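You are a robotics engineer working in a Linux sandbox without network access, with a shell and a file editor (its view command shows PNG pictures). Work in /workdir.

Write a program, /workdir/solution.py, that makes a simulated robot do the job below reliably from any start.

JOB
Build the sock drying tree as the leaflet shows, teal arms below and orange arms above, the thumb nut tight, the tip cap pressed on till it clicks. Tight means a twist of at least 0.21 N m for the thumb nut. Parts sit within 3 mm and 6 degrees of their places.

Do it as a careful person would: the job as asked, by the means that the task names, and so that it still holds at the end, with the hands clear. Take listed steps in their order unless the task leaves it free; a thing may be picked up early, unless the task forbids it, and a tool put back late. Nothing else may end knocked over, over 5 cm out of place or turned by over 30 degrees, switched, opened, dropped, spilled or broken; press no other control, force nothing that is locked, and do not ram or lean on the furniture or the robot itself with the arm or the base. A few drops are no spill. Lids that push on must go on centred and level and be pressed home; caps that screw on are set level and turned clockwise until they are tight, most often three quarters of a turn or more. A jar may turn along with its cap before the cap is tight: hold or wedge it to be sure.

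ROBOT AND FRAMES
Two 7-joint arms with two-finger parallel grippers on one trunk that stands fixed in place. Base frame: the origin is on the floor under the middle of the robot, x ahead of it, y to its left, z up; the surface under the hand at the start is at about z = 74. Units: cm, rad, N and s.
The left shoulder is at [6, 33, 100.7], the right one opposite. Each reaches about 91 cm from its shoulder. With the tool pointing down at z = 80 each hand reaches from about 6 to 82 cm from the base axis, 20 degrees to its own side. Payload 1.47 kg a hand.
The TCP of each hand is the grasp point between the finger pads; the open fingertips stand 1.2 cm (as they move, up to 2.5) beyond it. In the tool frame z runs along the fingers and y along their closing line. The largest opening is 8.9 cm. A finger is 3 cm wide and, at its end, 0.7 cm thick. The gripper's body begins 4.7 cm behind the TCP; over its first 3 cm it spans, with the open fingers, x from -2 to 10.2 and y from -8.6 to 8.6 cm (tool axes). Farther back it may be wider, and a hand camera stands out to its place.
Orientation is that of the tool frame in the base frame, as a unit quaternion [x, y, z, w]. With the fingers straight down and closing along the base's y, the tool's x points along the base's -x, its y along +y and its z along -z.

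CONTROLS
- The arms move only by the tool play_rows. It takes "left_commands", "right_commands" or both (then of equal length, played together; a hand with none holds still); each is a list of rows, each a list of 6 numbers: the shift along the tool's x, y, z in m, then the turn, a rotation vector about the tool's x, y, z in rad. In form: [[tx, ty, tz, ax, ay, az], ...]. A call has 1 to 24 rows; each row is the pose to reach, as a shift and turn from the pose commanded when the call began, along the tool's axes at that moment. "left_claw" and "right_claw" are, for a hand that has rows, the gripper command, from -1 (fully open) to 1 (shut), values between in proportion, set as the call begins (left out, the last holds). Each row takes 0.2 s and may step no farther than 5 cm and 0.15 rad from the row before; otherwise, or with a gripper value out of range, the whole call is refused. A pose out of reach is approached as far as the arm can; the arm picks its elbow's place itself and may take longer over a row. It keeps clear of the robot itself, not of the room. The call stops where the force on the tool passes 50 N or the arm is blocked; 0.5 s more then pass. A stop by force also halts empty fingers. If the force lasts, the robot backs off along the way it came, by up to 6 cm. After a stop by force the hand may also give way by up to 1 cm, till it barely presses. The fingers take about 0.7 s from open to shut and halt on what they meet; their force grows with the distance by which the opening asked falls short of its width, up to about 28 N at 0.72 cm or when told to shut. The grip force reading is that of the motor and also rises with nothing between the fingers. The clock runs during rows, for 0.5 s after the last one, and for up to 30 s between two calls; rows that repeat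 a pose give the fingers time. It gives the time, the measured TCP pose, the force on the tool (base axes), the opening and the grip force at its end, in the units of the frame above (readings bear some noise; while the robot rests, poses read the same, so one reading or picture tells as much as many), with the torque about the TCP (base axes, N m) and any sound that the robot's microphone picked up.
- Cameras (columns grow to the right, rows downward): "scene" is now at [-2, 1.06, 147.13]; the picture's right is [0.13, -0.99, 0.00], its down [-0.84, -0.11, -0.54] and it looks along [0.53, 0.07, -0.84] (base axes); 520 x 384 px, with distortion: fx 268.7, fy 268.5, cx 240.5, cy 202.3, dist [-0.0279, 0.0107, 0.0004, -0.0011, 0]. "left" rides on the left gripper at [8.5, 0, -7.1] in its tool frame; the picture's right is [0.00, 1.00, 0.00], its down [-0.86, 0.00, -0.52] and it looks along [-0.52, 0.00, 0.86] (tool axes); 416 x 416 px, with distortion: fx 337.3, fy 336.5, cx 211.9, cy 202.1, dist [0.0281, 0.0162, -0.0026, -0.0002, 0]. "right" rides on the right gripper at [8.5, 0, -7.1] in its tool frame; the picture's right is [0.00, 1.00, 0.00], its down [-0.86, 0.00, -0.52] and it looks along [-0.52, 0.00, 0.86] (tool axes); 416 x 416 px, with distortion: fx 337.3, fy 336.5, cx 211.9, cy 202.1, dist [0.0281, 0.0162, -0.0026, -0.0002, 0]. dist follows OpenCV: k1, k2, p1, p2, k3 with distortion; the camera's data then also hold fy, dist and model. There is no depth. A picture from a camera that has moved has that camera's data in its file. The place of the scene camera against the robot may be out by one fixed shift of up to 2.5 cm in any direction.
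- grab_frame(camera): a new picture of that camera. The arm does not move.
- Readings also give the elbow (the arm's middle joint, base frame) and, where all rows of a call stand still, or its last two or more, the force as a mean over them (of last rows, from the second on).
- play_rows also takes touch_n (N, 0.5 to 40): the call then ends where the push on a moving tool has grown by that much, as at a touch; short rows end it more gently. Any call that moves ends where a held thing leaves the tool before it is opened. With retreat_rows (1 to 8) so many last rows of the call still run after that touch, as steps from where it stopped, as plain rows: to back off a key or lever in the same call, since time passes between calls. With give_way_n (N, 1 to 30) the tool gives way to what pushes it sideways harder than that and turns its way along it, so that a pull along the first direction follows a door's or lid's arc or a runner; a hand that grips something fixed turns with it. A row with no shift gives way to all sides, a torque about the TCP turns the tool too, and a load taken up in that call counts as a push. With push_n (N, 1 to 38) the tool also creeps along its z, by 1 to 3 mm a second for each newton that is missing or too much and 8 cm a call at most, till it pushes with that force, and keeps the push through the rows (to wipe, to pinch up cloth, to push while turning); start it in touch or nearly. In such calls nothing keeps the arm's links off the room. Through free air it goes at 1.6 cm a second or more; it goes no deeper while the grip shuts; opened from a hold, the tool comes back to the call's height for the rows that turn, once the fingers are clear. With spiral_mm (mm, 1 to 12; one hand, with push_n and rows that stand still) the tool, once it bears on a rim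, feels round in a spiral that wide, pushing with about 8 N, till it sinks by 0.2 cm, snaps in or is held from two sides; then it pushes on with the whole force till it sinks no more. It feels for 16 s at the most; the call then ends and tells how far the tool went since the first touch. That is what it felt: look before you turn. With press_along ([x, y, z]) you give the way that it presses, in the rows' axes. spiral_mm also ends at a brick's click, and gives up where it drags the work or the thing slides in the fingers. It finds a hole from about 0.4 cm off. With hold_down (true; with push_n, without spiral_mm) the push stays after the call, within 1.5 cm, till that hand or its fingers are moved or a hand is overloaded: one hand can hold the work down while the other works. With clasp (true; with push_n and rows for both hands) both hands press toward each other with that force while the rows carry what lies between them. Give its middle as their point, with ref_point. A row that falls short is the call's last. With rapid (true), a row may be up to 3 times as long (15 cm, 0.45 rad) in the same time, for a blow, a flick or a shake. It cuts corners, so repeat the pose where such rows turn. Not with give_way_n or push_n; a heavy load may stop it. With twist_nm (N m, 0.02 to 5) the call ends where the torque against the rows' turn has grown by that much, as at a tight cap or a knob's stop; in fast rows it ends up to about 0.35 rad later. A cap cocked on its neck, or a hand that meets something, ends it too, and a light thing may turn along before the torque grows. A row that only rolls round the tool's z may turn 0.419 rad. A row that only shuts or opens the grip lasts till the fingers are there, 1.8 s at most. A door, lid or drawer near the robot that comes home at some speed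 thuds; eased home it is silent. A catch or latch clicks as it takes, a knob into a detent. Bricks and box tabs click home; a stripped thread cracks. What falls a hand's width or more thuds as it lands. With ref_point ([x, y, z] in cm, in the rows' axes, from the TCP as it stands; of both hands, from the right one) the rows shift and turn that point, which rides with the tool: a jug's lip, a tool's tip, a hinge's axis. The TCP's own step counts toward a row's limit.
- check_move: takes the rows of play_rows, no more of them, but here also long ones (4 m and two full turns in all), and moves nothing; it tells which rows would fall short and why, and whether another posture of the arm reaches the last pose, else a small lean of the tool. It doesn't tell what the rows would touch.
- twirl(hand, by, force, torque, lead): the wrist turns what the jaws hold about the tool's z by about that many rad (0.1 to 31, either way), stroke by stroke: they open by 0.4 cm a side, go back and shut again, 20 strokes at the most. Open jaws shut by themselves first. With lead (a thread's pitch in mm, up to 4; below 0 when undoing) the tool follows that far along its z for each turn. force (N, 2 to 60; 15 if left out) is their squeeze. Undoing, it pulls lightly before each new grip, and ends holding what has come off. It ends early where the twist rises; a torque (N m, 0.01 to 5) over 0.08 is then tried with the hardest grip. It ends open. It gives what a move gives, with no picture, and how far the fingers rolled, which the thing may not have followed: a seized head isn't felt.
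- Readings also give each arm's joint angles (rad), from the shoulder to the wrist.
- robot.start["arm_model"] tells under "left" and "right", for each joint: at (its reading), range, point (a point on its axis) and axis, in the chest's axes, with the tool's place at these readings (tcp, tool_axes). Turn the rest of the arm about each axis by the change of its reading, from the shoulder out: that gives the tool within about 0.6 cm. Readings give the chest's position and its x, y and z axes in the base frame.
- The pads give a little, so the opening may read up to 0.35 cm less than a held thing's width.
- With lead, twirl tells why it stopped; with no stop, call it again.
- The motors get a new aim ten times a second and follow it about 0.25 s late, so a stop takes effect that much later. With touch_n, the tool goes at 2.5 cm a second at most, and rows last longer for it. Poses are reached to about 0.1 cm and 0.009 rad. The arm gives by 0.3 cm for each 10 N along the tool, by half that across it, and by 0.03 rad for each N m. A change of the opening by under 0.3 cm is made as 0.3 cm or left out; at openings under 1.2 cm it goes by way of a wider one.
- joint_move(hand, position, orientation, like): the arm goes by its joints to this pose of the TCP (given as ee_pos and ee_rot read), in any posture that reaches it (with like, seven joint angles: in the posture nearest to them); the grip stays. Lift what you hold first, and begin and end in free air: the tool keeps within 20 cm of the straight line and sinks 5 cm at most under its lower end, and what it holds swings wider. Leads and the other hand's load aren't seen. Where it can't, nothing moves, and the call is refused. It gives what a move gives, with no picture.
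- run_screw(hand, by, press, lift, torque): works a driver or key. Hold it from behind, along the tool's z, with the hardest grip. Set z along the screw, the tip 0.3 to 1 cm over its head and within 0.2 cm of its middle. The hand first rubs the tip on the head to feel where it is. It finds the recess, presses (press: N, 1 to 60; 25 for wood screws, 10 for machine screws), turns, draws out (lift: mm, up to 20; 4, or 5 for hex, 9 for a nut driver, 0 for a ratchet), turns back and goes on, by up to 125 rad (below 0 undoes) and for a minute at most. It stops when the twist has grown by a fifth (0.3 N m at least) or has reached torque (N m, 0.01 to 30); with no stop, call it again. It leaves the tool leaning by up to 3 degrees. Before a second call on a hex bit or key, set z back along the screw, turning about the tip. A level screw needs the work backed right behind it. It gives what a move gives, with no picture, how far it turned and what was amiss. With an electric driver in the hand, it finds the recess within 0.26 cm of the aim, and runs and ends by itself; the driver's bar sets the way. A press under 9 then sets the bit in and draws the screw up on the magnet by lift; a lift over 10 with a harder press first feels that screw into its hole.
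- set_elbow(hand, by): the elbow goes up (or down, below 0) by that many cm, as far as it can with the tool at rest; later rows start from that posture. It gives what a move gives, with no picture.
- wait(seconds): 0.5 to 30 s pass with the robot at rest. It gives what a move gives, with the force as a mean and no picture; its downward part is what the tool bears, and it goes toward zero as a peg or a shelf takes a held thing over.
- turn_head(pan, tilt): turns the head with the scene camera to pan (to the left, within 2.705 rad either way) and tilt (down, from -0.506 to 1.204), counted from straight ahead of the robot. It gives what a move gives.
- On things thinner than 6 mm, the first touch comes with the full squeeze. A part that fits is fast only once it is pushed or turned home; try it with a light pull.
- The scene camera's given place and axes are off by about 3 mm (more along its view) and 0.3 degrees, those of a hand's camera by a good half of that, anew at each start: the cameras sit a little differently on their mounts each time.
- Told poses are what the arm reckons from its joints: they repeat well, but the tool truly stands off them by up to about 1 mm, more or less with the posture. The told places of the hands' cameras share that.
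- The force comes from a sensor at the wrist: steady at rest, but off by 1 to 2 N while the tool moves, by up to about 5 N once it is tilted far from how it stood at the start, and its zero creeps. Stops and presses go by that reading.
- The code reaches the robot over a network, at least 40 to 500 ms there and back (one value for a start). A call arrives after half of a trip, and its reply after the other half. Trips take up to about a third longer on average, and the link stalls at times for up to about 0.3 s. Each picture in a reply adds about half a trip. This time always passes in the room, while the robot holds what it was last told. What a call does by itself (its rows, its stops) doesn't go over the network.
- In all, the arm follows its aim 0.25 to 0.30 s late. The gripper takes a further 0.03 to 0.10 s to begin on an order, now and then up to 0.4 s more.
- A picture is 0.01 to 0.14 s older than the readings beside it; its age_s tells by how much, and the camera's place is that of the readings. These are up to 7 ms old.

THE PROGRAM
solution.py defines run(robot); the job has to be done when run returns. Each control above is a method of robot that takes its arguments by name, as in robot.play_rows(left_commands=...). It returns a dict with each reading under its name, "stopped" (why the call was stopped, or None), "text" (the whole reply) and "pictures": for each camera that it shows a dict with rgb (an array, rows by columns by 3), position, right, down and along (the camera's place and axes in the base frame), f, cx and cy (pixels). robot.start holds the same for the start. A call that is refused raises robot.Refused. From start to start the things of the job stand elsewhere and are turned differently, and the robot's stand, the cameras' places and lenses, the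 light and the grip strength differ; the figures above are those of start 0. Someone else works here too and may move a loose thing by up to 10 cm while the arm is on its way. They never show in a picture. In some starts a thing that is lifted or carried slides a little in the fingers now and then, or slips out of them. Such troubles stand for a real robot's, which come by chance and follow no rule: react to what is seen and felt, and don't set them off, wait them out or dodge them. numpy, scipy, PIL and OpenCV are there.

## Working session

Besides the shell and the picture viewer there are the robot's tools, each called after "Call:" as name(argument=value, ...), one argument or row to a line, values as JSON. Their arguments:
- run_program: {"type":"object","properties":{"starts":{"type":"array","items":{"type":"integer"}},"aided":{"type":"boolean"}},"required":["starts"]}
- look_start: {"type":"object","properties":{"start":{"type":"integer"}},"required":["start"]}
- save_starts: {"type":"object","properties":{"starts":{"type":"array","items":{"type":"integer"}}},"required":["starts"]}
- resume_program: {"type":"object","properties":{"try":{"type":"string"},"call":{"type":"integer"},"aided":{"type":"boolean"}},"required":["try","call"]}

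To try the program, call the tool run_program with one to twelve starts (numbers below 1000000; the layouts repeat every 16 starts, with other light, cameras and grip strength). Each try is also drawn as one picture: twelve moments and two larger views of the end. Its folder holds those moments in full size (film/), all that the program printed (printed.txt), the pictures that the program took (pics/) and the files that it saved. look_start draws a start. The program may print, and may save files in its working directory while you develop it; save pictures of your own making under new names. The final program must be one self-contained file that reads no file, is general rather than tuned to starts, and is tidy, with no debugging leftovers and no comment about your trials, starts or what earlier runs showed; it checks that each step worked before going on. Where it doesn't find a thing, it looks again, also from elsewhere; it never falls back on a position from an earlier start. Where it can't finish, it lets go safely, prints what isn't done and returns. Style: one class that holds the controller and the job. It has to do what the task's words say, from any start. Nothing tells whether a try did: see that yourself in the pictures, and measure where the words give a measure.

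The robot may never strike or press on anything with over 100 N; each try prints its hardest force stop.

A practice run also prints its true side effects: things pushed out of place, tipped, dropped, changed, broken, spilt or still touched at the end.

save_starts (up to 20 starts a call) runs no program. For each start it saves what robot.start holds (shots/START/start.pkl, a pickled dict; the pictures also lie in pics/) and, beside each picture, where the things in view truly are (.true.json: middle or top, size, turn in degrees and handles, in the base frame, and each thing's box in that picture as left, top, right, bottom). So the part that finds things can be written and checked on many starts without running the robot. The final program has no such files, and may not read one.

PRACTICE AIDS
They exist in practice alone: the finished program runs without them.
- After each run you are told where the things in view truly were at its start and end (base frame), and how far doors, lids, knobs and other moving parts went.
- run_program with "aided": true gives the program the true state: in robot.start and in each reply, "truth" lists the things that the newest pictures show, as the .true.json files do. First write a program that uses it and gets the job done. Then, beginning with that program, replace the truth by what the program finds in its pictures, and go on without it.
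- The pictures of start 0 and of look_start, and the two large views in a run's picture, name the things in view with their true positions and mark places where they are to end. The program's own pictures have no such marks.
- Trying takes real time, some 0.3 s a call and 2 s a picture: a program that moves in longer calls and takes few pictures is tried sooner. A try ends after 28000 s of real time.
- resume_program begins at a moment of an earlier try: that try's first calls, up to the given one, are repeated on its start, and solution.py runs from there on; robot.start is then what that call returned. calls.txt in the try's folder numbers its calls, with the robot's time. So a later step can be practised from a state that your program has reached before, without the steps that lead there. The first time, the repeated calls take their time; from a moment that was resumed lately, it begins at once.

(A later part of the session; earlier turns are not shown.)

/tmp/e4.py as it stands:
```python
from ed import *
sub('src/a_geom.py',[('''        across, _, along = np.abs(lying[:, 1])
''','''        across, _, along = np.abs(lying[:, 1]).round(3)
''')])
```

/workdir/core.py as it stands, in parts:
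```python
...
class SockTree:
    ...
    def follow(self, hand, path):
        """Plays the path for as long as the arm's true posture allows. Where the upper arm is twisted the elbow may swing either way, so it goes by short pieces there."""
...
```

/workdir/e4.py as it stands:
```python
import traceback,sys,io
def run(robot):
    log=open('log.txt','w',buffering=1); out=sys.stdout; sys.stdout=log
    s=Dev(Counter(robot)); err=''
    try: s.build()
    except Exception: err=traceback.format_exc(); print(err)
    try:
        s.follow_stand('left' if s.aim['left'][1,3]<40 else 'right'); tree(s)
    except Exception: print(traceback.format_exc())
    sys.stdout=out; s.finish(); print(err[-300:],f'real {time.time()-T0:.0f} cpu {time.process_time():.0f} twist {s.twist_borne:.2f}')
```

Call:
run_program(
  starts=[22,17,19],
  aided=true,
)

```text
start 22: the program ran to its end; ended at 972 s after 314 calls; force stops 0; side effects: none; picture: runs/040_start22/film.png
truly, at the start (base frame, cm): long spacer middle [53.4, 20.9, 78.9], turned 151.0 degrees; teal hub middle [49.6, 40.0, 76.0], turned -93.0 degrees; teal clip arm middle [26.7, 34.0, 77.6], turned -80.0 degrees; teal clip arm middle [37.6, 37.8, 76.9], turned -179.0 degrees; teal clip arm middle [36.3, 28.3, 77.5], turned 90.0 degrees; teal clip arm middle [40.8, 28.3, 77.5], turned 90.0 degrees; lock disc middle [49.3, 27.7, 76.3], turned -90.0 degrees; short spacer middle [58.2, 0.3, 75.4], turned 96.0 degrees; orange hub middle [54.9, -35.6, 75.7], turned -124.0 degrees; orange clip arm middle [27.3, -20.3, 77.5], turned -90.0 degrees; orange clip arm middle [31.8, -20.3, 77.5], turned -90.0 degrees; orange clip arm middle [27.6, -31.1, 76.9], turned -150.0 degrees; orange clip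 arm middle [44.6, -18.5, 76.9], turned -89.0 degrees; lock disc middle [49.3, -21.3, 76.3], turned -90.0 degrees; thumb nut middle [26.8, 8.4, 75.9], turned 153.0 degrees; yellow tip cap middle [21.5, 22.2, 75.0], turned -107.0 degrees
truly, at the end (base frame, cm): long spacer middle [53.4, 20.9, 78.9], turned 151.0 degrees; teal hub middle [49.6, 40.0, 76.0], turned -93.0 degrees; teal clip arm middle [26.7, 33.9, 77.5], turned -80.0 degrees; teal clip arm middle [37.6, 37.8, 76.9], turned -179.0 degrees; teal clip arm middle [36.3, 28.3, 77.5], turned 90.0 degrees; teal clip arm middle [40.8, 28.3, 77.5], turned 90.0 degrees; short spacer middle [58.2, 0.3, 75.4], turned 96.0 degrees; orange clip arm middle [27.3, -20.3, 77.5], turned -90.0 degrees; orange clip arm middle [31.8, -20.3, 77.5], turned -90.0 degrees; orange clip arm middle [27.6, -31.1, 76.9], turned -150.0 degrees; orange clip arm middle [44.6, -18.5, 76.9], turned -89.0 degrees; lock disc middle [49.3, -21.3, 76.3], turned -90.0 degrees; thumb nut middle [26.8, 8.4, 75.9], turned 153.0 degrees; yellow tip cap middle [31.9, 18.5, 76.2], turned 90.0 degrees; weighted tree foot middle [39.8, 3.2, 87.4], turned -90.0 degrees; sock tree work board middle [38.8, 3.2, 76.2], turned -90.0 degrees

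start 17: the program ran to its end; ended at 498 s after 145 calls; force stops 0; side effects: none; picture: runs/040_start17/film.png
truly, at the start (base frame, cm): long spacer middle [57.7, 17.5, 75.4], turned 91.0 degrees; teal hub middle [53.4, 49.2, 75.5], turned 172.0 degrees; teal clip arm middle [27.3, 33.3, 77.5], turned 90.0 degrees; teal clip arm middle [31.8, 33.3, 77.5], turned 90.0 degrees; teal clip arm middle [36.3, 33.3, 77.5], turned 90.0 degrees; teal clip arm middle [44.4, 37.6, 76.9], turned 91.0 degrees; lock disc middle [49.3, 32.7, 76.3], turned -90.0 degrees; short spacer middle [46.0, -5.6, 77.7], turned 6.0 degrees; orange hub middle [30.7, -25.8, 76.0], turned -24.0 degrees; orange clip arm middle [27.3, -15.4, 77.5], turned -90.0 degrees; orange clip arm middle [38.5, -16.1, 76.9], turned -26.0 degrees; orange clip arm middle [48.8, -34.4, 75.7], turned 59.0 degrees; orange clip arm middle [48.3, -24.4, 76.9], turned 137.0 degrees; lock disc middle [49.3, -16.3, 76.3], turned -90.0 degrees; thumb nut middle [30.9, -6.3, 75.9], turned 50.0 degrees; yellow tip cap middle [40.0, -8.3, 76.2], turned 135.0 degrees
truly, at the end (base frame, cm): long spacer middle [57.7, 17.5, 75.4], turned 91.0 degrees; teal hub middle [53.4, 49.2, 75.5], turned 172.0 degrees; teal clip arm middle [27.3, 33.3, 77.5], turned 90.0 degrees; teal clip arm middle [31.8, 33.3, 77.5], turned 90.0 degrees; teal clip arm middle [36.3, 33.3, 77.5], turned 90.0 degrees; teal clip arm middle [44.4, 37.6, 76.9], turned 91.0 degrees; lock disc middle [49.3, 32.7, 76.3], turned -90.0 degrees; short spacer middle [46.0, -5.6, 77.7], turned 6.0 degrees; orange hub middle [30.7, -25.8, 76.0], turned -24.0 degrees; orange clip arm middle [27.3, -15.4, 77.5], turned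 -90.0 degrees; orange clip arm middle [38.5, -16.1, 76.9], turned -26.0 degrees; orange clip arm middle [48.8, -34.4, 75.7], turned 59.0 degrees; orange clip arm middle [48.3, -24.4, 76.9], turned 137.0 degrees; thumb nut middle [30.9, -6.3, 75.9], turned 50.0 degrees; yellow tip cap middle [40.0, -8.3, 76.2], turned 135.0 degrees; weighted tree foot middle [39.8, 8.2, 87.4], turned -90.0 degrees

start 19: the program ran to its end; ended at 437 s after 146 calls; force stops 0; side effects: none; picture: runs/040_start19/film.png
truly, at the start (base frame, cm): long spacer middle [61.1, 5.4, 77.7], turned -167.0 degrees; teal hub middle [35.3, 45.1, 76.0], turned 27.0 degrees; teal clip arm middle [32.3, 33.3, 77.5], turned 90.0 degrees; teal clip arm middle [36.8, 33.3, 77.5], turned 90.0 degrees; teal clip arm middle [51.5, 48.0, 76.6], turned 107.0 degrees; teal clip arm middle [45.8, 33.3, 77.5], turned 90.0 degrees; lock disc middle [54.3, 32.7, 76.3], turned -90.0 degrees; short spacer middle [51.8, -7.3, 77.7], turned 126.0 degrees; orange hub middle [54.0, -29.1, 76.0], turned -111.0 degrees; orange clip arm middle [35.0, -26.2, 76.9], turned 41.0 degrees; orange clip arm middle [34.1, -18.6, 76.9], turned -177.0 degrees; orange clip arm middle [47.1, -22.3, 76.9], turned 0.0 degrees; orange clip arm middle [45.8, -15.3, 77.5], turned -90.0 degrees; lock disc middle [54.3, -16.3, 76.3], turned -90.0 degrees; thumb nut middle [42.8, -3.3, 75.9], turned 171.0 degrees; yellow tip cap middle [30.9, 13.0, 76.2], turned 49.0 degrees
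truly, at the end (base frame, cm): long spacer middle [61.1, 5.4, 77.7], turned -167.0 degrees; teal hub middle [35.3, 45.1, 76.0], turned 27.0 degrees; teal clip arm middle [32.3, 33.3, 77.5], turned 90.0 degrees; teal clip arm middle [36.8, 33.3, 77.5], turned 90.0 degrees; teal clip arm middle [51.5, 48.0, 76.6], turned 107.0 degrees; teal clip arm middle [45.8, 33.3, 77.5], turned 90.0 degrees; short spacer middle [51.8, -7.3, 77.7], turned 126.0 degrees; orange hub middle [54.0, -29.1, 76.0], turned -111.0 degrees; orange clip arm middle [35.0, -26.2, 76.9], turned 41.0 degrees; orange clip arm middle [34.1, -18.6, 76.9], turned -177.0 degrees; orange clip arm middle [47.1, -22.3, 76.9], turned 0.0 degrees; orange clip arm middle [45.8, -15.3, 77.5], turned -90.0 degrees; lock disc middle [54.3, -16.3, 76.3], turned -90.0 degrees; thumb nut middle [42.8, -3.3, 75.9], turned 171.0 degrees; yellow tip cap middle [30.9, 13.0, 76.2], turned 49.0 degrees; weighted tree foot middle [44.8, 8.2, 87.4], turned -90.0 degrees
```

```bash
cd /workdir && grep -v "^    tip\|slow travel" runs/040_start22/log.txt | cut -c1-200; grep -c "CASE.*False" runs/040_start1[79]/log.txt; grep "DRIFT\|follow ended" runs/040_start1[79]/log.txt | cut -c1-200
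```

```text
 18/1 follow ended left=6 joints=[-0.84 -0.43 1.49 1.8 0.26 1.43 1.59]
 145/50 unsure name=tip cap views=2 score=1.13
 151/51 follow ended left=24 joints=[-0.27 0.12 1.47 1.65 -0.3 1.61 0.98]
 189/67 pick name=tip cap hand=right at=[21.59 22.2 75.02] grasp=[0 1.9 0.6] tilt=90 cost=5.74
 206/68 grip views=1 match=0.91 count=46 change=[0.01 -0.16 0.1 1.03 0.01 -0]
 215/68 put down name=tip cap at=[31.94 18.26 76.08]
CASE -1 0 True
 288/112 come near at=[33.78 18.86 94.41]
CASE 0.7 0 False
 405/194 pick name=tip cap hand=right at=[31.99 18.32 76.26] grasp=[-0.35 2.12 0.39] tilt=52 cost=9.09
CASE 0.5 45 True
 532/271 come near at=[33.89 18.75 94.6]
CASE 0.87 60 False
 638/351 pick name=tip cap hand=right at=[31.97 18.31 76.25] grasp=[0.36 1.85 1.12] tilt=33 cost=9.23
 657/361 come near at=[29.31 13.53 80.64]
 680/362 grip views=1 match=0.76 count=29 change=[-0.01 0.8 -0.16 -6.47 3.45 0.71]
 694/362 put down name=tip cap at=[31.97 18.24 77.48]
CASE 0.26 60 True
CASE 0.7 60 False
 765/406 pick name=tip cap hand=right at=[32.02 18.42 76.26] grasp=[-0 1.85 1.16] tilt=30 cost=9.83
 794/408 grip views=1 match=0.89 count=28 change=[0.01 -0.02 0.06 1.37 0.07 -0]
 806/408 put down name=tip cap at=[31.92 18.2 75.99]
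CASE 0 60 True
 813/413 come near at=[40 -42 112]
 892/468 come near at=[33.86 18.37 94.32]
CASE 0.97 45 False
CASE 0.5 75 False
 1094/628 pick name=tip cap hand=right at=[31.88 18.1 76.25] grasp=[0.04 2.72 -0.22] tilt=69 cost=9.87
 1108/628 wrong width gap=0.00
 1109/628 close failed error=[-0.01 0.01 -0.01 0.02 -0.06 -0.04] force=[-0.2 0 0] stop=None
CASE 0.7 30 True
 1172/671 moved name=tip cap by=[-4.06 0.98 0.24]
 1206/693 pick name=tip cap hand=right at=[28.16 19.11 76.26] grasp=[0.7 2.09 0.28] tilt=97 cost=8.50
 1227/694 grip views=1 match=0.89 count=61 change=[0.06 0.07 0.03 -0.11 -0.75 -0]
 1236/694 put down name=tip cap at=[31.92 18.25 76.07]
CASE 0.87 15 True
runs/040_start17/log.txt:11
runs/040_start19/log.txt:11
runs/040_start17/log.txt: 21/2 follow ended left=19 joints=[-0.91 -0.15 1.38 1.92 -0 0.95 0.49]
```

```bash
cd /workdir
python3 mk.py e4.py
```

```text
(no output)
```

Call:
run_program(
  starts=[81,87,67,92,86,80,82,84,85,89,90,91],
  aided=true,
)

```text
start 81: the program ran to its end; ended at 1347 s after 511 calls; force stops 1, the hardest at 50 N; side effects: none; picture: runs/041_start81/film.png
truly, at the start (base frame, cm): long spacer middle [57.7, 17.5, 75.4], turned 91.0 degrees; teal hub middle [53.4, 49.2, 75.5], turned 172.0 degrees; teal clip arm middle [27.3, 33.3, 77.5], turned 90.0 degrees; teal clip arm middle [31.8, 33.3, 77.5], turned 90.0 degrees; teal clip arm middle [36.3, 33.3, 77.5], turned 90.0 degrees; teal clip arm middle [44.3, 37.7, 76.9], turned 91.0 degrees; lock disc middle [49.3, 32.7, 76.3], turned -90.0 degrees; short spacer middle [46.0, -5.6, 77.7], turned 6.0 degrees; orange hub middle [30.7, -25.8, 76.0], turned -24.0 degrees; orange clip arm middle [27.3, -15.3, 77.5], turned -90.0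 degrees; orange clip arm middle [38.5, -16.1, 76.9], turned -26.0 degrees; orange clip arm middle [48.8, -34.4, 75.7], turned 59.0 degrees; orange clip arm middle [48.3, -24.4, 76.9], turned 137.0 degrees; lock disc middle [49.3, -16.3, 76.3], turned -90.0 degrees; thumb nut middle [30.9, -6.3, 75.9], turned 50.0 degrees; yellow tip cap middle [40.0, -8.3, 76.2], turned 135.0 degrees
truly, at the end (base frame, cm): long spacer middle [57.8, 19.1, 75.4], turned 90.0 degrees; teal hub middle [53.4, 49.2, 75.5], turned 172.0 degrees; teal clip arm middle [27.3, 33.3, 77.5], turned 90.0 degrees; teal clip arm middle [31.8, 33.3, 77.5], turned 90.0 degrees; teal clip arm middle [36.3, 33.3, 77.5], turned 90.0 degrees; teal clip arm middle [44.3, 37.7, 76.9], turned 91.0 degrees; lock disc middle [49.3, 32.7, 76.3], turned -90.0 degrees; short spacer middle [46.0, -5.6, 77.7], turned 6.0 degrees; orange hub middle [30.7, -25.8, 76.0], turned -24.0 degrees; orange clip arm middle [27.3, -15.3, 77.5], turned -90.0 degrees; orange clip arm middle [38.5, -16.1, 76.9], turned -26.0 degrees; orange clip arm middle [48.8, -34.4, 75.7], turned 59.0 degrees; orange clip arm middle [48.3, -24.4, 76.9], turned 137.0 degrees; lock disc middle [49.3, -16.3, 76.3], turned -90.0 degrees; thumb nut middle [30.9, -6.3, 75.9], turned 50.0 degrees; yellow tip cap middle [40.0, -8.3, 76.2], turned 135.0 degrees
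Not done: long spacer, teal hub, teal arm, teal arm, teal arm, teal arm, lock disc, short spacer, orange hub, orange arm, orange arm, orange arm, orange arm, lock disc, thumb nut, tip cap, tightening the thumb nut
^^^^^^
  File "solution.py", line 2082, in add
    p=SockTree.add(s,name); show(s,p); print(f'== {len(s.fitted())} t={s.reply["t"]} calls={s.robot.k}')
  File "solution.py", line 1985, in add
    raise RuntimeError(f"the {name} could not be fitted")
RuntimeError: the long spacer could not be fitted
 real 2498 cpu 719 twist 0.00

start 87: the program ran to its end; ended at 2175 s after 966 calls; force stops 0; side effects: none; picture: runs/041_start87/film.png
truly, at the start (base frame, cm): long spacer middle [60.6, 29.0, 77.7], turned -81.0 degrees; teal hub middle [50.5, 49.5, 75.5], turned 93.0 degrees; teal clip arm middle [62.1, 44.0, 75.1], turned 48.0 degrees; teal clip arm middle [36.8, 33.3, 77.5], turned 90.0 degrees; teal clip arm middle [41.3, 33.3, 77.5], turned 90.0 degrees; teal clip arm middle [45.8, 33.3, 77.5], turned 90.0 degrees; lock disc middle [54.3, 32.7, 76.3], turned -90.0 degrees; short spacer middle [58.2, 5.3, 77.7], turned -159.0 degrees; orange hub middle [61.1, -32.6, 74.8], turned -77.0 degrees; orange clip arm middle [36.7, -17.3, 77.5], turned 70.0 degrees; orange clip arm middle [44.4, -28.8, 76.9], turned 74.0 degrees; orange clip arm middle [60.9, -13.4, 75.7], turned -101.0 degrees; orange clip arm middle [57.4, -25.8, 76.9], turned 180.0 degrees; lock disc middle [54.3, -16.3, 76.3], turned -90.0 degrees; thumb nut middle [28.0, 34.0, 75.5], turned 132.0 degrees; yellow tip cap middle [30.3, 8.9, 76.2], turned -51.0 degrees
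truly, at the end (base frame, cm): long spacer middle [44.8, 8.3, 81.9], turned 16.0 degrees; teal hub middle [44.8, 8.2, 86.5], turned 180.0 degrees; teal clip arm middle [44.7, 0.2, 86.4], turned -90.0 degrees; teal clip arm middle [36.7, 8.3, 86.4], turned 180.0 degrees; teal clip arm middle [44.8, 16.3, 86.4], turned 90.0 degrees; teal clip arm middle [52.9, 8.2, 86.4], turned 0.0 degrees; lock disc middle [44.9, 8.3, 88.5], turned 14.0 degrees; short spacer middle [44.8, 8.3, 91.3], turned -58.0 degrees; orange hub middle [44.8, 8.3, 94.6], turned 90.0 degrees; orange clip arm middle [49.5, 12.9, 94.5], turned 44.0 degrees; orange clip arm middle [40.2, 13.0, 94.5], turned 134.0 degrees; orange clip arm middle [40.1, 3.7, 94.5], turned -136.0 degrees; orange clip arm middle [49.4, 3.6, 94.5], turned -46.0 degrees; lock disc middle [44.8, 8.3, 96.6], turned -130.0 degrees; thumb nut middle [44.8, 8.3, 97.6], turned -24.0 degrees; yellow tip cap middle [44.8, 8.3, 99.7], turned -16.0 degrees
   slow travel True 11 [ 40. -42. 112.]
The tree is built.
 real 3037 cpu 382 twist 0.27

start 67: the program ran to its end; ended at 1999 s after 956 calls; force stops 0; side effects: none; picture: runs/041_start67/film.png
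truly, at the start (base frame, cm): long spacer middle [61.1, 5.4, 77.7], turned -167.0 degrees; teal hub middle [35.3, 45.1, 76.0], turned 27.0 degrees; teal clip arm middle [32.3, 33.3, 77.5], turned 90.0 degrees; teal clip arm middle [36.8, 33.3, 77.5], turned 90.0 degrees; teal clip arm middle [51.5, 48.0, 76.6], turned 107.0 degrees; teal clip arm middle [45.8, 33.3, 77.5], turned 90.0 degrees; lock disc middle [54.3, 32.7, 76.3], turned -90.0 degrees; short spacer middle [51.8, -7.3, 77.7], turned 126.0 degrees; orange hub middle [54.0, -29.1, 76.0], turned -111.0 degrees; orange clip arm middle [35.0, -26.2, 76.9], turned 41.0 degrees; orange clip arm middle [34.1, -18.6, 76.9], turned -177.0 degrees; orange clip arm middle [47.1, -22.3, 76.9], turned 0.0 degrees; orange clip arm middle [45.8, -15.3, 77.5], turned -90.0 degrees; lock disc middle [54.3, -16.3, 76.3], turned -90.0 degrees; thumb nut middle [42.8, -3.3, 75.9], turned 171.0 degrees; yellow tip cap middle [30.9, 13.0, 76.2], turned 49.0 degrees
truly, at the end (base frame, cm): long spacer middle [44.9, 8.1, 81.9], turned -41.0 degrees; teal hub middle [44.8, 8.0, 86.5], turned 0.0 degrees; teal clip arm middle [36.7, 8.1, 86.4], turned 179.0 degrees; teal clip arm middle [44.8, 16.1, 86.4], turned 90.0 degrees; teal clip arm middle [44.7, -0.1, 86.4], turned -90.0 degrees; lock disc middle [44.8, 8.1, 88.5], turned 13.0 degrees; short spacer middle [44.9, 8.1, 91.3], turned -159.0 degrees; orange hub middle [44.8, 8.0, 94.6], turned -90.0 degrees; orange clip arm middle [40.2, 3.4, 94.5], turned -135.0 degrees; orange clip arm middle [49.5, 3.4, 94.5], turned -45.0 degrees; orange clip arm middle [40.1, 12.7, 94.5], turned 135.0 degrees; orange clip arm middle [49.4, 12.7, 94.5], turned 45.0 degrees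; lock disc middle [44.8, 8.0, 96.6], turned -115.0 degrees; thumb nut middle [44.8, 8.1, 97.6], turned 155.0 degrees; yellow tip cap middle [44.8, 8.1, 99.7], turned 5.0 degrees
   slow travel False 27 [ 40. -42. 112.]
 2981/416 unstick hand=right joints=[1.35 -0.42 -0.56 1.71 -0.22 1.79 -1.08] at=[36.18 -14.66 119.37]
   slow travel True 6 [ 40. -42. 112.]
The tree is built.
 real 2993 cpu 422 twist 0.29

start 92: the program ran to its end; ended at 1919 s after 892 calls; force stops 0; side effects: none; picture: runs/041_start92/film.png
truly, at the start (base frame, cm): long spacer middle [60.7, 22.3, 77.7], turned -52.0 degrees; teal hub middle [60.6, 47.3, 75.5], turned 26.0 degrees; teal clip arm middle [31.3, 38.3, 77.5], turned -87.0 degrees; teal clip arm middle [36.8, 33.3, 77.5], turned 90.0 degrees; teal clip arm middle [41.3, 33.3, 77.5], turned 90.0 degrees; teal clip arm middle [46.0, 43.4, 76.9], turned -164.0 degrees; lock disc middle [54.3, 32.7, 76.3], turned -90.0 degrees; short spacer middle [57.5, -5.9, 77.7], turned 103.0 degrees; orange hub middle [44.9, -28.2, 76.0], turned -130.0 degrees; orange clip arm middle [36.6, -28.4, 76.9], turned 107.0 degrees; orange clip arm middle [31.7, -22.7, 77.3], turned -90.0 degrees; orange clip arm middle [48.0, -18.4, 75.7], turned -90.0 degrees; orange clip arm middle [62.0, -25.5, 75.7], turned -41.0 degrees; lock disc middle [54.3, -16.3, 76.3], turned -90.0 degrees; thumb nut middle [47.5, -7.0, 75.9], turned -60.0 degrees; yellow tip cap middle [39.6, -5.3, 76.2], turned 161.0 degrees
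truly, at the end (base frame, cm): long spacer middle [44.8, 8.3, 81.9], turned 73.0 degrees; teal hub middle [44.8, 8.2, 86.5], turned 0.0 degrees; teal clip arm middle [36.8, 8.2, 86.4], turned -180.0 degrees; teal clip arm middle [44.8, 16.3, 86.4], turned 90.0 degrees; teal clip arm middle [52.9, 8.3, 86.4], turned 0.0 degrees; teal clip arm middle [44.9, 0.2, 86.4], turned -90.0 degrees; lock disc middle [44.8, 8.2, 88.5], turned 148.0 degrees; short spacer middle [44.9, 8.2, 91.3], turned 71.0 degrees; orange hub middle [44.8, 8.2, 94.6], turned -89.0 degrees; orange clip arm middle [40.2, 3.6, 94.5], turned -134.0 degrees; orange clip arm middle [49.5, 3.6, 94.5], turned -44.0 degrees; orange clip arm middle [40.1, 12.8, 94.5], turned 136.0 degrees; orange clip arm middle [49.4, 13.0, 94.5], turned 46.0 degrees; lock disc middle [44.9, 8.2, 96.6], turned -144.0 degrees; thumb nut middle [44.8, 8.3, 97.6], turned -117.0 degrees; yellow tip cap middle [44.8, 8.3, 99.7], turned 102.0 degrees
   slow travel True 12 [ 40. -42. 112.]
The tree is built.
 real 3133 cpu 478 twist 0.27

start 86: the program ran to its end; ended at 2454 s after 993 calls; force stops 1, the hardest at 64 N; side effects: none; picture: runs/041_start86/film.png
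truly, at the start (base frame, cm): long spacer middle [53.4, 20.9, 78.9], turned 151.0 degrees; teal hub middle [49.6, 40.0, 76.0], turned -93.0 degrees; teal clip arm middle [26.7, 34.0, 77.6], turned -80.0 degrees; teal clip arm middle [37.7, 37.8, 76.9], turned -179.0 degrees; teal clip arm middle [36.3, 28.3, 77.5], turned 90.0 degrees; teal clip arm middle [40.8, 28.3, 77.5], turned 90.0 degrees; lock disc middle [49.3, 27.7, 76.3], turned -90.0 degrees; short spacer middle [58.2, 0.3, 75.4], turned 96.0 degrees; orange hub middle [54.8, -35.6, 75.7], turned -124.0 degrees; orange clip arm middle [27.3, -20.4, 77.5], turned -90.0 degrees; orange clip arm middle [31.8, -20.4, 77.5], turned -90.0 degrees; orange clip arm middle [27.6, -31.1, 76.9], turned -150.0 degrees; orange clip arm middle [44.6, -18.5, 76.9], turned -90.0 degrees; lock disc middle [49.3, -21.3, 76.3], turned -90.0 degrees; thumb nut middle [26.8, 8.4, 75.9], turned 153.0 degrees; yellow tip cap middle [21.5, 22.2, 75.0], turned -107.0 degrees
truly, at the end (base frame, cm): long spacer middle [40.7, 2.7, 81.9], turned -123.0 degrees; teal hub middle [40.6, 2.7, 86.5], turned 164.0 degrees; teal clip arm middle [32.9, 5.0, 86.4], turned 164.0 degrees; teal clip arm middle [38.4, -5.0, 86.4], turned -106.0 degrees; teal clip arm middle [42.9, 10.5, 86.4], turned 74.0 degrees; teal clip arm middle [48.4, 0.4, 86.4], turned -16.0 degrees; lock disc middle [40.7, 2.7, 88.5], turned -180.0 degrees; short spacer middle [40.7, 2.8, 91.3], turned -98.0 degrees; orange hub middle [40.7, 2.8, 94.6], turned -105.0 degrees; orange clip arm middle [43.9, -3.0, 94.5], turned -61.0 degrees; orange clip arm middle [35.0, -0.5, 94.5], turned -150.0 degrees; orange clip arm middle [46.4, 6.1, 94.5], turned 30.0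 degrees; orange clip arm middle [37.4, 8.5, 94.5], turned 120.0 degrees; lock disc middle [40.6, 2.8, 96.6], turned -41.0 degrees; thumb nut middle [40.6, 2.7, 97.6], turned -63.0 degrees; yellow tip cap middle [40.6, 2.7, 99.7], turned 113.0 degrees
The tree is built.
 real 4452 cpu 1400 twist 0.28

start 80: the program ran to its end; ended at 1731 s after 801 calls; force stops 0; side effects: none; picture: runs/041_start80/film.png
truly, at the start (base frame, cm): long spacer middle [50.8, 15.0, 78.9], turned -136.0 degrees; teal hub middle [53.6, 40.8, 76.0], turned 71.0 degrees; teal clip arm middle [31.3, 30.1, 77.3], turned -108.0 degrees; teal clip arm middle [36.8, 28.3, 77.5], turned 90.0 degrees; teal clip arm middle [43.7, 43.4, 76.6], turned 117.0 degrees; teal clip arm middle [45.8, 28.3, 77.5], turned 90.0 degrees; lock disc middle [54.3, 27.7, 76.3], turned -90.0 degrees; short spacer middle [57.1, 2.9, 77.7], turned -9.0 degrees; orange hub middle [57.5, -37.8, 75.5], turned 155.0 degrees; orange clip arm middle [32.3, -20.3, 77.5], turned -90.0 degrees; orange clip arm middle [36.5, -16.7, 77.4], turned -75.0 degrees; orange clip arm middle [38.7, -32.5, 76.9], turned -148.0 degrees; orange clip arm middle [43.0, -23.4, 77.2], turned -113.0 degrees; lock disc middle [54.3, -21.3, 76.3], turned -90.0 degrees; thumb nut middle [32.1, 17.7, 75.9], turned 95.0 degrees; yellow tip cap middle [32.2, 8.2, 76.2], turned 22.0 degrees
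truly, at the end (base frame, cm): long spacer middle [44.8, 3.1, 81.9], turned -3.0 degrees; teal hub middle [44.9, 3.2, 86.5], turned 90.0 degrees; teal clip arm middle [36.8, 3.3, 86.4], turned 180.0 degrees; teal clip arm middle [44.9, 11.3, 86.4], turned 90.0 degrees; teal clip arm middle [44.8, -4.9, 86.4], turned -90.0 degrees; lock disc middle [44.8, 3.1, 96.6], turned -99.0 degrees; short spacer middle [44.9, 3.2, 91.3], turned 90.0 degrees; orange hub middle [44.9, 3.3, 94.6], turned -90.0 degrees; orange clip arm middle [40.2, 7.8, 94.5], turned 136.0 degrees; orange clip arm middle [40.2, -1.4, 94.5], turned -135.0 degrees; orange clip arm middle [49.5, 7.9, 94.5], turned 45.0 degrees; orange clip arm middle [49.5, -1.4, 94.5], turned -46.0 degrees; lock disc middle [44.8, 3.1, 88.5], turned -77.0 degrees; thumb nut middle [44.8, 3.2, 97.6], turned 39.0 degrees; yellow tip cap middle [44.8, 3.2, 99.7], turned 35.0 degrees
The tree is built.
 real 2914 cpu 419 twist 0.27

start 82: the program ran to its end; ended at 1782 s after 860 calls; force stops 0; side effects: none; picture: runs/041_start82/film.png
truly, at the start (base frame, cm): long spacer middle [56.6, 21.6, 78.9], turned 131.0 degrees; teal hub middle [55.2, 46.3, 76.0], turned 123.0 degrees; teal clip arm middle [37.3, 33.3, 77.5], turned 90.0 degrees; teal clip arm middle [41.8, 33.3, 77.5], turned 90.0 degrees; teal clip arm middle [46.3, 33.3, 77.5], turned 90.0 degrees; teal clip arm middle [42.5, 45.6, 76.9], turned -139.0 degrees; lock disc middle [59.3, 32.7, 76.3], turned -90.0 degrees; short spacer middle [60.7, -4.8, 77.7], turned -117.0 degrees; orange hub middle [51.3, -27.2, 76.0], turned 87.0 degrees; orange clip arm middle [37.3, -15.3, 77.5], turned -90.0 degrees; orange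 clip arm middle [49.3, -14.0, 77.4], turned -94.0 degrees; orange clip arm middle [61.5, -34.0, 75.7], turned -6.0 degrees; orange clip arm middle [35.2, -24.3, 76.8], turned 161.0 degrees; lock disc middle [59.3, -16.3, 76.3], turned -90.0 degrees; thumb nut middle [37.9, 4.8, 75.9], turned -145.0 degrees; yellow tip cap middle [48.6, -6.7, 76.2], turned -168.0 degrees
truly, at the end (base frame, cm): long spacer middle [49.9, 8.1, 81.9], turned -102.0 degrees; teal hub middle [49.8, 8.2, 86.5], turned 0.0 degrees; teal clip arm middle [41.7, 8.2, 86.4], turned 180.0 degrees; teal clip arm middle [49.8, 16.2, 86.4], turned 90.0 degrees; teal clip arm middle [57.9, 8.1, 86.4], turned 0.0 degrees; teal clip arm middle [49.7, 0.1, 86.4], turned -91.0 degrees; lock disc middle [49.9, 8.1, 96.6], turned -148.0 degrees; short spacer middle [49.8, 8.2, 91.3], turned 27.0 degrees; orange hub middle [49.8, 8.2, 94.6], turned 179.0 degrees; orange clip arm middle [45.0, 3.7, 94.5], turned -136.0 degrees; orange clip arm middle [54.3, 3.5, 94.5], turned -46.0 degrees; orange clip arm middle [54.5, 12.8, 94.5], turned 44.0 degrees; orange clip arm middle [45.2, 12.8, 94.5], turned 135.0 degrees; lock disc middle [49.8, 8.3, 88.5], turned -10.0 degrees; thumb nut middle [49.8, 8.2, 97.6], turned 6.0 degrees; yellow tip cap middle [49.8, 8.2, 99.7], turned -167.0 degrees
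   slow travel True 10 [ 40. -42. 112.]
The tree is built.
 real 2398 cpu 232 twist 0.32

start 84: the program ran to its end; ended at 2271 s after 998 calls; force stops 0; side effects: none; picture: runs/041_start84/film.png
truly, at the start (base frame, cm): long spacer middle [66.2, -7.1, 77.7], turned -31.0 degrees; teal hub middle [47.1, 37.5, 75.9], turned -82.0 degrees; teal clip arm middle [37.3, 23.3, 77.5], turned 90.0 degrees; teal clip arm middle [41.8, 23.3, 77.5], turned 90.0 degrees; teal clip arm middle [46.3, 23.3, 77.5], turned 90.0 degrees; teal clip arm middle [50.8, 23.3, 77.5], turned 90.0 degrees; lock disc middle [59.3, 22.7, 76.3], turned -90.0 degrees; short spacer middle [66.9, 0.4, 76.5], turned -127.0 degrees; orange hub middle [55.8, -36.2, 76.0], turned -149.0 degrees; orange clip arm middle [37.3, -25.3, 77.5], turned -90.0 degrees; orange clip arm middle [41.8, -25.3, 77.5], turned -90.0 degrees; orange clip arm middle [46.3, -25.3, 77.5], turned -90.0 degrees; orange clip arm middle [50.8, -25.3, 77.5], turned -90.0 degrees; lock disc middle [59.3, -26.3, 76.3], turned -90.0 degrees; thumb nut middle [35.2, -3.5, 75.9], turned -6.0 degrees; yellow tip cap middle [35.0, 5.0, 76.2], turned 171.0 degrees
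truly, at the end (base frame, cm): long spacer middle [49.8, -1.8, 81.9], turned 109.0 degrees; teal hub middle [49.7, -1.8, 86.5], turned -87.0 degrees; teal clip arm middle [41.7, -2.1, 86.4], turned -177.0 degrees; teal clip arm middle [49.4, 6.3, 86.4], turned 93.0 degrees; teal clip arm middle [50.1, -9.8, 86.4], turned -87.0 degrees; lock disc middle [49.8, -1.9, 88.5], turned -28.0 degrees; short spacer middle [49.9, -1.8, 91.3], turned 79.0 degrees; orange hub middle [49.7, -1.8, 94.6], turned 2.0 degrees; orange clip arm middle [44.8, 2.5, 94.5], turned 139.0 degrees; orange clip arm middle [54.5, -6.3, 94.5], turned -43.0 degrees; orange clip arm middle [45.3, -6.6, 94.5], turned -133.0 degrees; orange clip arm middle [54.1, 3.1, 94.5], turned 49.0 degrees; lock disc middle [49.8, -1.9, 96.6], turned -102.0 degrees; thumb nut middle [49.7, -1.8, 97.6], turned 122.0 degrees; yellow tip cap middle [49.7, -1.8, 99.7], turned 113.0 degrees
The tree is built.
 real 3880 cpu 502 twist 0.28

start 85: the program ran to its end; ended at 1156 s after 483 calls; force stops 1, the hardest at 50 N; side effects: none; picture: runs/041_start85/film.png
truly, at the start (base frame, cm): long spacer middle [62.4, 14.0, 78.9], turned -177.0 degrees; teal hub middle [60.6, 36.2, 76.0], turned 23.0 degrees; teal clip arm middle [37.3, 23.3, 77.5], turned 90.0 degrees; teal clip arm middle [47.8, 39.0, 76.6], turned 72.0 degrees; teal clip arm middle [46.3, 23.3, 77.5], turned 90.0 degrees; teal clip arm middle [50.8, 23.3, 77.5], turned 90.0 degrees; lock disc middle [59.3, 22.7, 76.3], turned -90.0 degrees; short spacer middle [68.7, 4.9, 75.4], turned 96.0 degrees; orange hub middle [60.5, -43.5, 75.4], turned 175.0 degrees; orange clip arm middle [37.3, -25.3, 77.5],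 turned -90.0 degrees; orange clip arm middle [46.7, -36.2, 76.9], turned -87.0 degrees; orange clip arm middle [46.7, -21.2, 77.2], turned -74.0 degrees; orange clip arm middle [52.0, -31.2, 77.4], turned -75.0 degrees; lock disc middle [59.3, -26.3, 76.3], turned -90.0 degrees; thumb nut middle [35.5, 7.3, 75.9], turned 17.0 degrees; yellow tip cap middle [37.3, -6.6, 76.2], turned 69.0 degrees
truly, at the end (base frame, cm): long spacer middle [49.8, -1.8, 81.9], turned -169.0 degrees; teal hub middle [49.8, -1.8, 86.5], turned 90.0 degrees; teal clip arm middle [49.7, 6.2, 86.1], turned 90.0 degrees; teal clip arm middle [41.7, -1.8, 86.1], turned -180.0 degrees; teal clip arm middle [49.8, -9.8, 86.1], turned -90.0 degrees; teal clip arm middle [57.8, -1.8, 86.1], turned 0.0 degrees; lock disc middle [49.8, -1.8, 88.6], turned -3.0 degrees; short spacer middle [69.6, -2.1, 75.4], turned -84.0 degrees; orange hub middle [60.5, -43.5, 75.4], turned 175.0 degrees; orange clip arm middle [37.3, -25.3, 77.5], turned -90.0 degrees; orange clip arm middle [46.7, -36.2, 76.9], turned -87.0 degrees; orange clip arm middle [39.8, -14.8, 76.9], turned 135.0 degrees; orange clip arm middle [52.0, -31.2, 77.4], turned -75.0 degrees; lock disc middle [59.3, -26.3, 76.3], turned -90.0 degrees; thumb nut middle [35.5, 7.3, 75.9], turned 17.0 degrees; yellow tip cap middle [41.7, 13.3, 76.2], turned 69.0 degrees
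Not done: short spacer, orange hub, orange arm, orange arm, orange arm, orange arm, lock disc, thumb nut, tip cap, tightening the thumb nut
^^^^^
  File "solution.py", line 2082, in add
    p=SockTree.add(s,name); show(s,p); print(f'== {len(s.fitted())} t={s.reply["t"]} calls={s.robot.k}')
  File "solution.py", line 1985, in add
    raise RuntimeError(f"the {name} could not be fitted")
RuntimeError: the short spacer could not be fitted
 real 1811 cpu 343 twist 0.00

start 89: the program ran to its end; ended at 1592 s after 832 calls; force stops 0; side effects: none; picture: runs/041_start89/film.png
truly, at the start (base frame, cm): long spacer middle [67.3, -9.2, 77.7], turned 179.0 degrees; teal hub middle [59.5, 40.4, 76.0], turned -5.0 degrees; teal clip arm middle [37.8, 28.3, 77.5], turned 111.0 degrees; teal clip arm middle [47.6, 41.1, 76.9], turned 148.0 degrees; teal clip arm middle [65.4, 43.8, 75.7], turned 90.0 degrees; teal clip arm middle [50.8, 28.3, 77.5], turned 90.0 degrees; lock disc middle [59.3, 27.7, 76.3], turned -90.0 degrees; short spacer middle [62.9, 11.9, 77.7], turned -99.0 degrees; orange hub middle [61.4, -28.5, 76.0], turned 8.0 degrees; orange clip arm middle [37.3, -20.3, 77.5], turned -90.0 degrees; orange clip arm middle [41.8, -20.3, 77.5], turned -90.0 degrees; orange clip arm middle [48.6, -28.0, 76.9], turned 170.0 degrees; orange clip arm middle [60.9, -39.7, 75.7], turned 5.0 degrees; lock disc middle [59.3, -21.3, 76.3], turned -90.0 degrees; thumb nut middle [35.6, -1.1, 75.9], turned 120.0 degrees; yellow tip cap middle [40.7, -11.1, 76.2], turned -76.0 degrees
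truly, at the end (base frame, cm): long spacer middle [49.9, 3.2, 81.9], turned 164.0 degrees; teal hub middle [49.8, 3.2, 86.5], turned 90.0 degrees; teal clip arm middle [49.8, 11.3, 86.4], turned 90.0 degrees; teal clip arm middle [49.8, -4.9, 86.4], turned -90.0 degrees; teal clip arm middle [41.7, 3.2, 86.4], turned -180.0 degrees; teal clip arm middle [57.9, 3.2, 86.4], turned 0.0 degrees; lock disc middle [49.8, 3.1, 88.5], turned 16.0 degrees; short spacer middle [49.8, 3.2, 91.3], turned 15.0 degrees; orange hub middle [49.8, 3.2, 94.6], turned 180.0 degrees; orange clip arm middle [54.4, -1.5, 94.5], turned -46.0 degrees; orange clip arm middle [45.1, -1.4, 94.5], turned -135.0 degrees; orange clip arm middle [45.1, 7.8, 94.5], turned 136.0 degrees; orange clip arm middle [54.5, 7.8, 94.5], turned 44.0 degrees; lock disc middle [49.8, 3.1, 96.6], turned -115.0 degrees; thumb nut middle [49.8, 3.2, 97.6], turned -37.0 degrees; yellow tip cap middle [49.8, 3.2, 99.7], turned -87.0 degrees
   DRIFT right 830 22 1.8 1.9 0.8 [ 0.81 -0.4  -0.71  1.49 -0.28  1.94 -2.07] [ 0.94 -0.45 -0.77  1.49 -0.33  1.96 -2.  ]
The tree is built.
 real 2263 cpu 240 twist 0.30

start 90: the program ran to its end; ended at 1928 s after 897 calls; force stops 0; side effects: none; picture: runs/041_start90/film.png
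truly, at the start (base frame, cm): long spacer middle [55.4, 20.9, 77.7], turned 79.0 degrees; teal hub middle [38.8, 41.3, 76.0], turned 80.0 degrees; teal clip arm middle [27.3, 28.3, 77.5], turned 90.0 degrees; teal clip arm middle [31.8, 28.3, 77.5], turned 90.0 degrees; teal clip arm middle [52.2, 39.3, 76.9], turned 99.0 degrees; teal clip arm middle [40.8, 28.3, 77.5], turned 90.0 degrees; lock disc middle [49.3, 27.7, 76.3], turned -90.0 degrees; short spacer middle [57.0, -2.0, 75.4], turned 88.0 degrees; orange hub middle [45.0, -37.5, 75.6], turned 171.0 degrees; orange clip arm middle [36.5, -19.8, 77.5], turned -96.0 degrees; orange clip arm middle [56.5, -28.8, 75.7], turned -106.0 degrees; orange clip arm middle [36.0, -35.3, 76.8], turned -130.0 degrees; orange clip arm middle [27.3, -21.2, 77.5], turned 93.0 degrees; lock disc middle [49.3, -21.3, 76.3], turned -90.0 degrees; thumb nut middle [23.0, 0.0, 75.4], turned 146.0 degrees; yellow tip cap middle [28.4, 10.5, 76.2], turned -122.0 degrees
truly, at the end (base frame, cm): long spacer middle [39.9, 3.2, 81.9], turned -5.0 degrees; teal hub middle [39.8, 3.2, 86.5], turned 0.0 degrees; teal clip arm middle [31.8, 2.7, 86.4], turned -176.0 degrees; teal clip arm middle [39.8, 11.2, 86.5], turned 90.0 degrees; teal clip arm middle [39.8, -4.9, 86.4], turned -90.0 degrees; lock disc middle [39.9, 3.3, 96.6], turned -60.0 degrees; short spacer middle [39.9, 3.2, 91.3], turned -77.0 degrees; orange hub middle [39.8, 3.2, 94.6], turned 179.0 degrees; orange clip arm middle [44.4, 7.9, 94.5], turned 46.0 degrees; orange clip arm middle [35.2, -1.4, 94.5], turned -135.0 degrees; orange clip arm middle [44.4, -1.5, 94.5], turned -46.0 degrees; orange clip arm middle [35.2, 7.9, 94.5], turned 135.0 degrees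; lock disc middle [39.8, 3.2, 88.5], turned 71.0 degrees; thumb nut middle [39.8, 3.2, 97.6], turned -93.0 degrees; yellow tip cap middle [39.8, 3.2, 99.7], turned 88.0 degrees
The tree is built.
 real 2947 cpu 380 twist 0.28

start 91: the program ran to its end; ended at 1688 s after 884 calls; force stops 0; side effects: none; picture: runs/041_start91/film.png
truly, at the start (base frame, cm): long spacer middle [62.2, 20.0, 78.9], turned -2.0 degrees; teal hub middle [64.7, 44.2, 75.7], turned 24.0 degrees; teal clip arm middle [37.3, 33.3, 77.5], turned 90.0 degrees; teal clip arm middle [59.0, 51.2, 75.7], turned -10.0 degrees; teal clip arm middle [43.0, 46.1, 76.9], turned -161.0 degrees; teal clip arm middle [50.8, 33.3, 77.5], turned 90.0 degrees; lock disc middle [59.3, 32.7, 76.3], turned -90.0 degrees; short spacer middle [67.1, -5.3, 75.4], turned -90.0 degrees; orange hub middle [64.2, -26.4, 75.9], turned 12.0 degrees; orange clip arm middle [57.1, -33.2, 75.7], turned 164.0 degrees; orange clip arm middle [41.8, -15.3, 77.5], turned -90.0 degrees; orange clip arm middle [46.3, -15.3, 77.5], turned -90.0 degrees; orange clip arm middle [45.5, -23.4, 76.9], turned 14.0 degrees; lock disc middle [59.3, -16.3, 76.3], turned -90.0 degrees; thumb nut middle [37.5, -5.8, 75.9], turned 2.0 degrees; yellow tip cap middle [35.3, 9.6, 76.2], turned 80.0 degrees
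truly, at the end (base frame, cm): long spacer middle [49.8, 8.2, 81.9], turned 114.0 degrees; teal hub middle [49.8, 8.2, 86.5], turned 0.0 degrees; teal clip arm middle [49.8, 16.3, 86.4], turned 90.0 degrees; teal clip arm middle [41.7, 8.3, 86.4], turned 180.0 degrees; teal clip arm middle [49.8, 0.1, 86.4], turned -90.0 degrees; lock disc middle [49.8, 8.1, 88.5], turned 18.0 degrees; short spacer middle [49.8, 8.2, 91.3], turned -32.0 degrees; orange hub middle [49.8, 8.2, 94.6], turned 1.0 degrees; orange clip arm middle [45.1, 12.8, 94.5], turned 136.0 degrees; orange clip arm middle [54.5, 3.6, 94.5], turned -44.0 degrees; orange clip arm middle [45.2, 3.5, 94.5], turned -134.0 degrees; orange clip arm middle [54.4, 12.9, 94.5], turned 46.0 degrees; lock disc middle [49.8, 8.3, 96.6], turned -115.0 degrees; thumb nut middle [49.8, 8.2, 97.6], turned -163.0 degrees; yellow tip cap middle [49.8, 8.2, 99.7], turned 13.0 degrees
 2452/322 follow ended left=33 joints=[0.96 -0.04 -0.59 1.22 -0.01 1.88 0.72]
   slow travel True 9 [ 40. -42. 112.]
The tree is built.
 real 2465 cpu 328 twist 0.30
```

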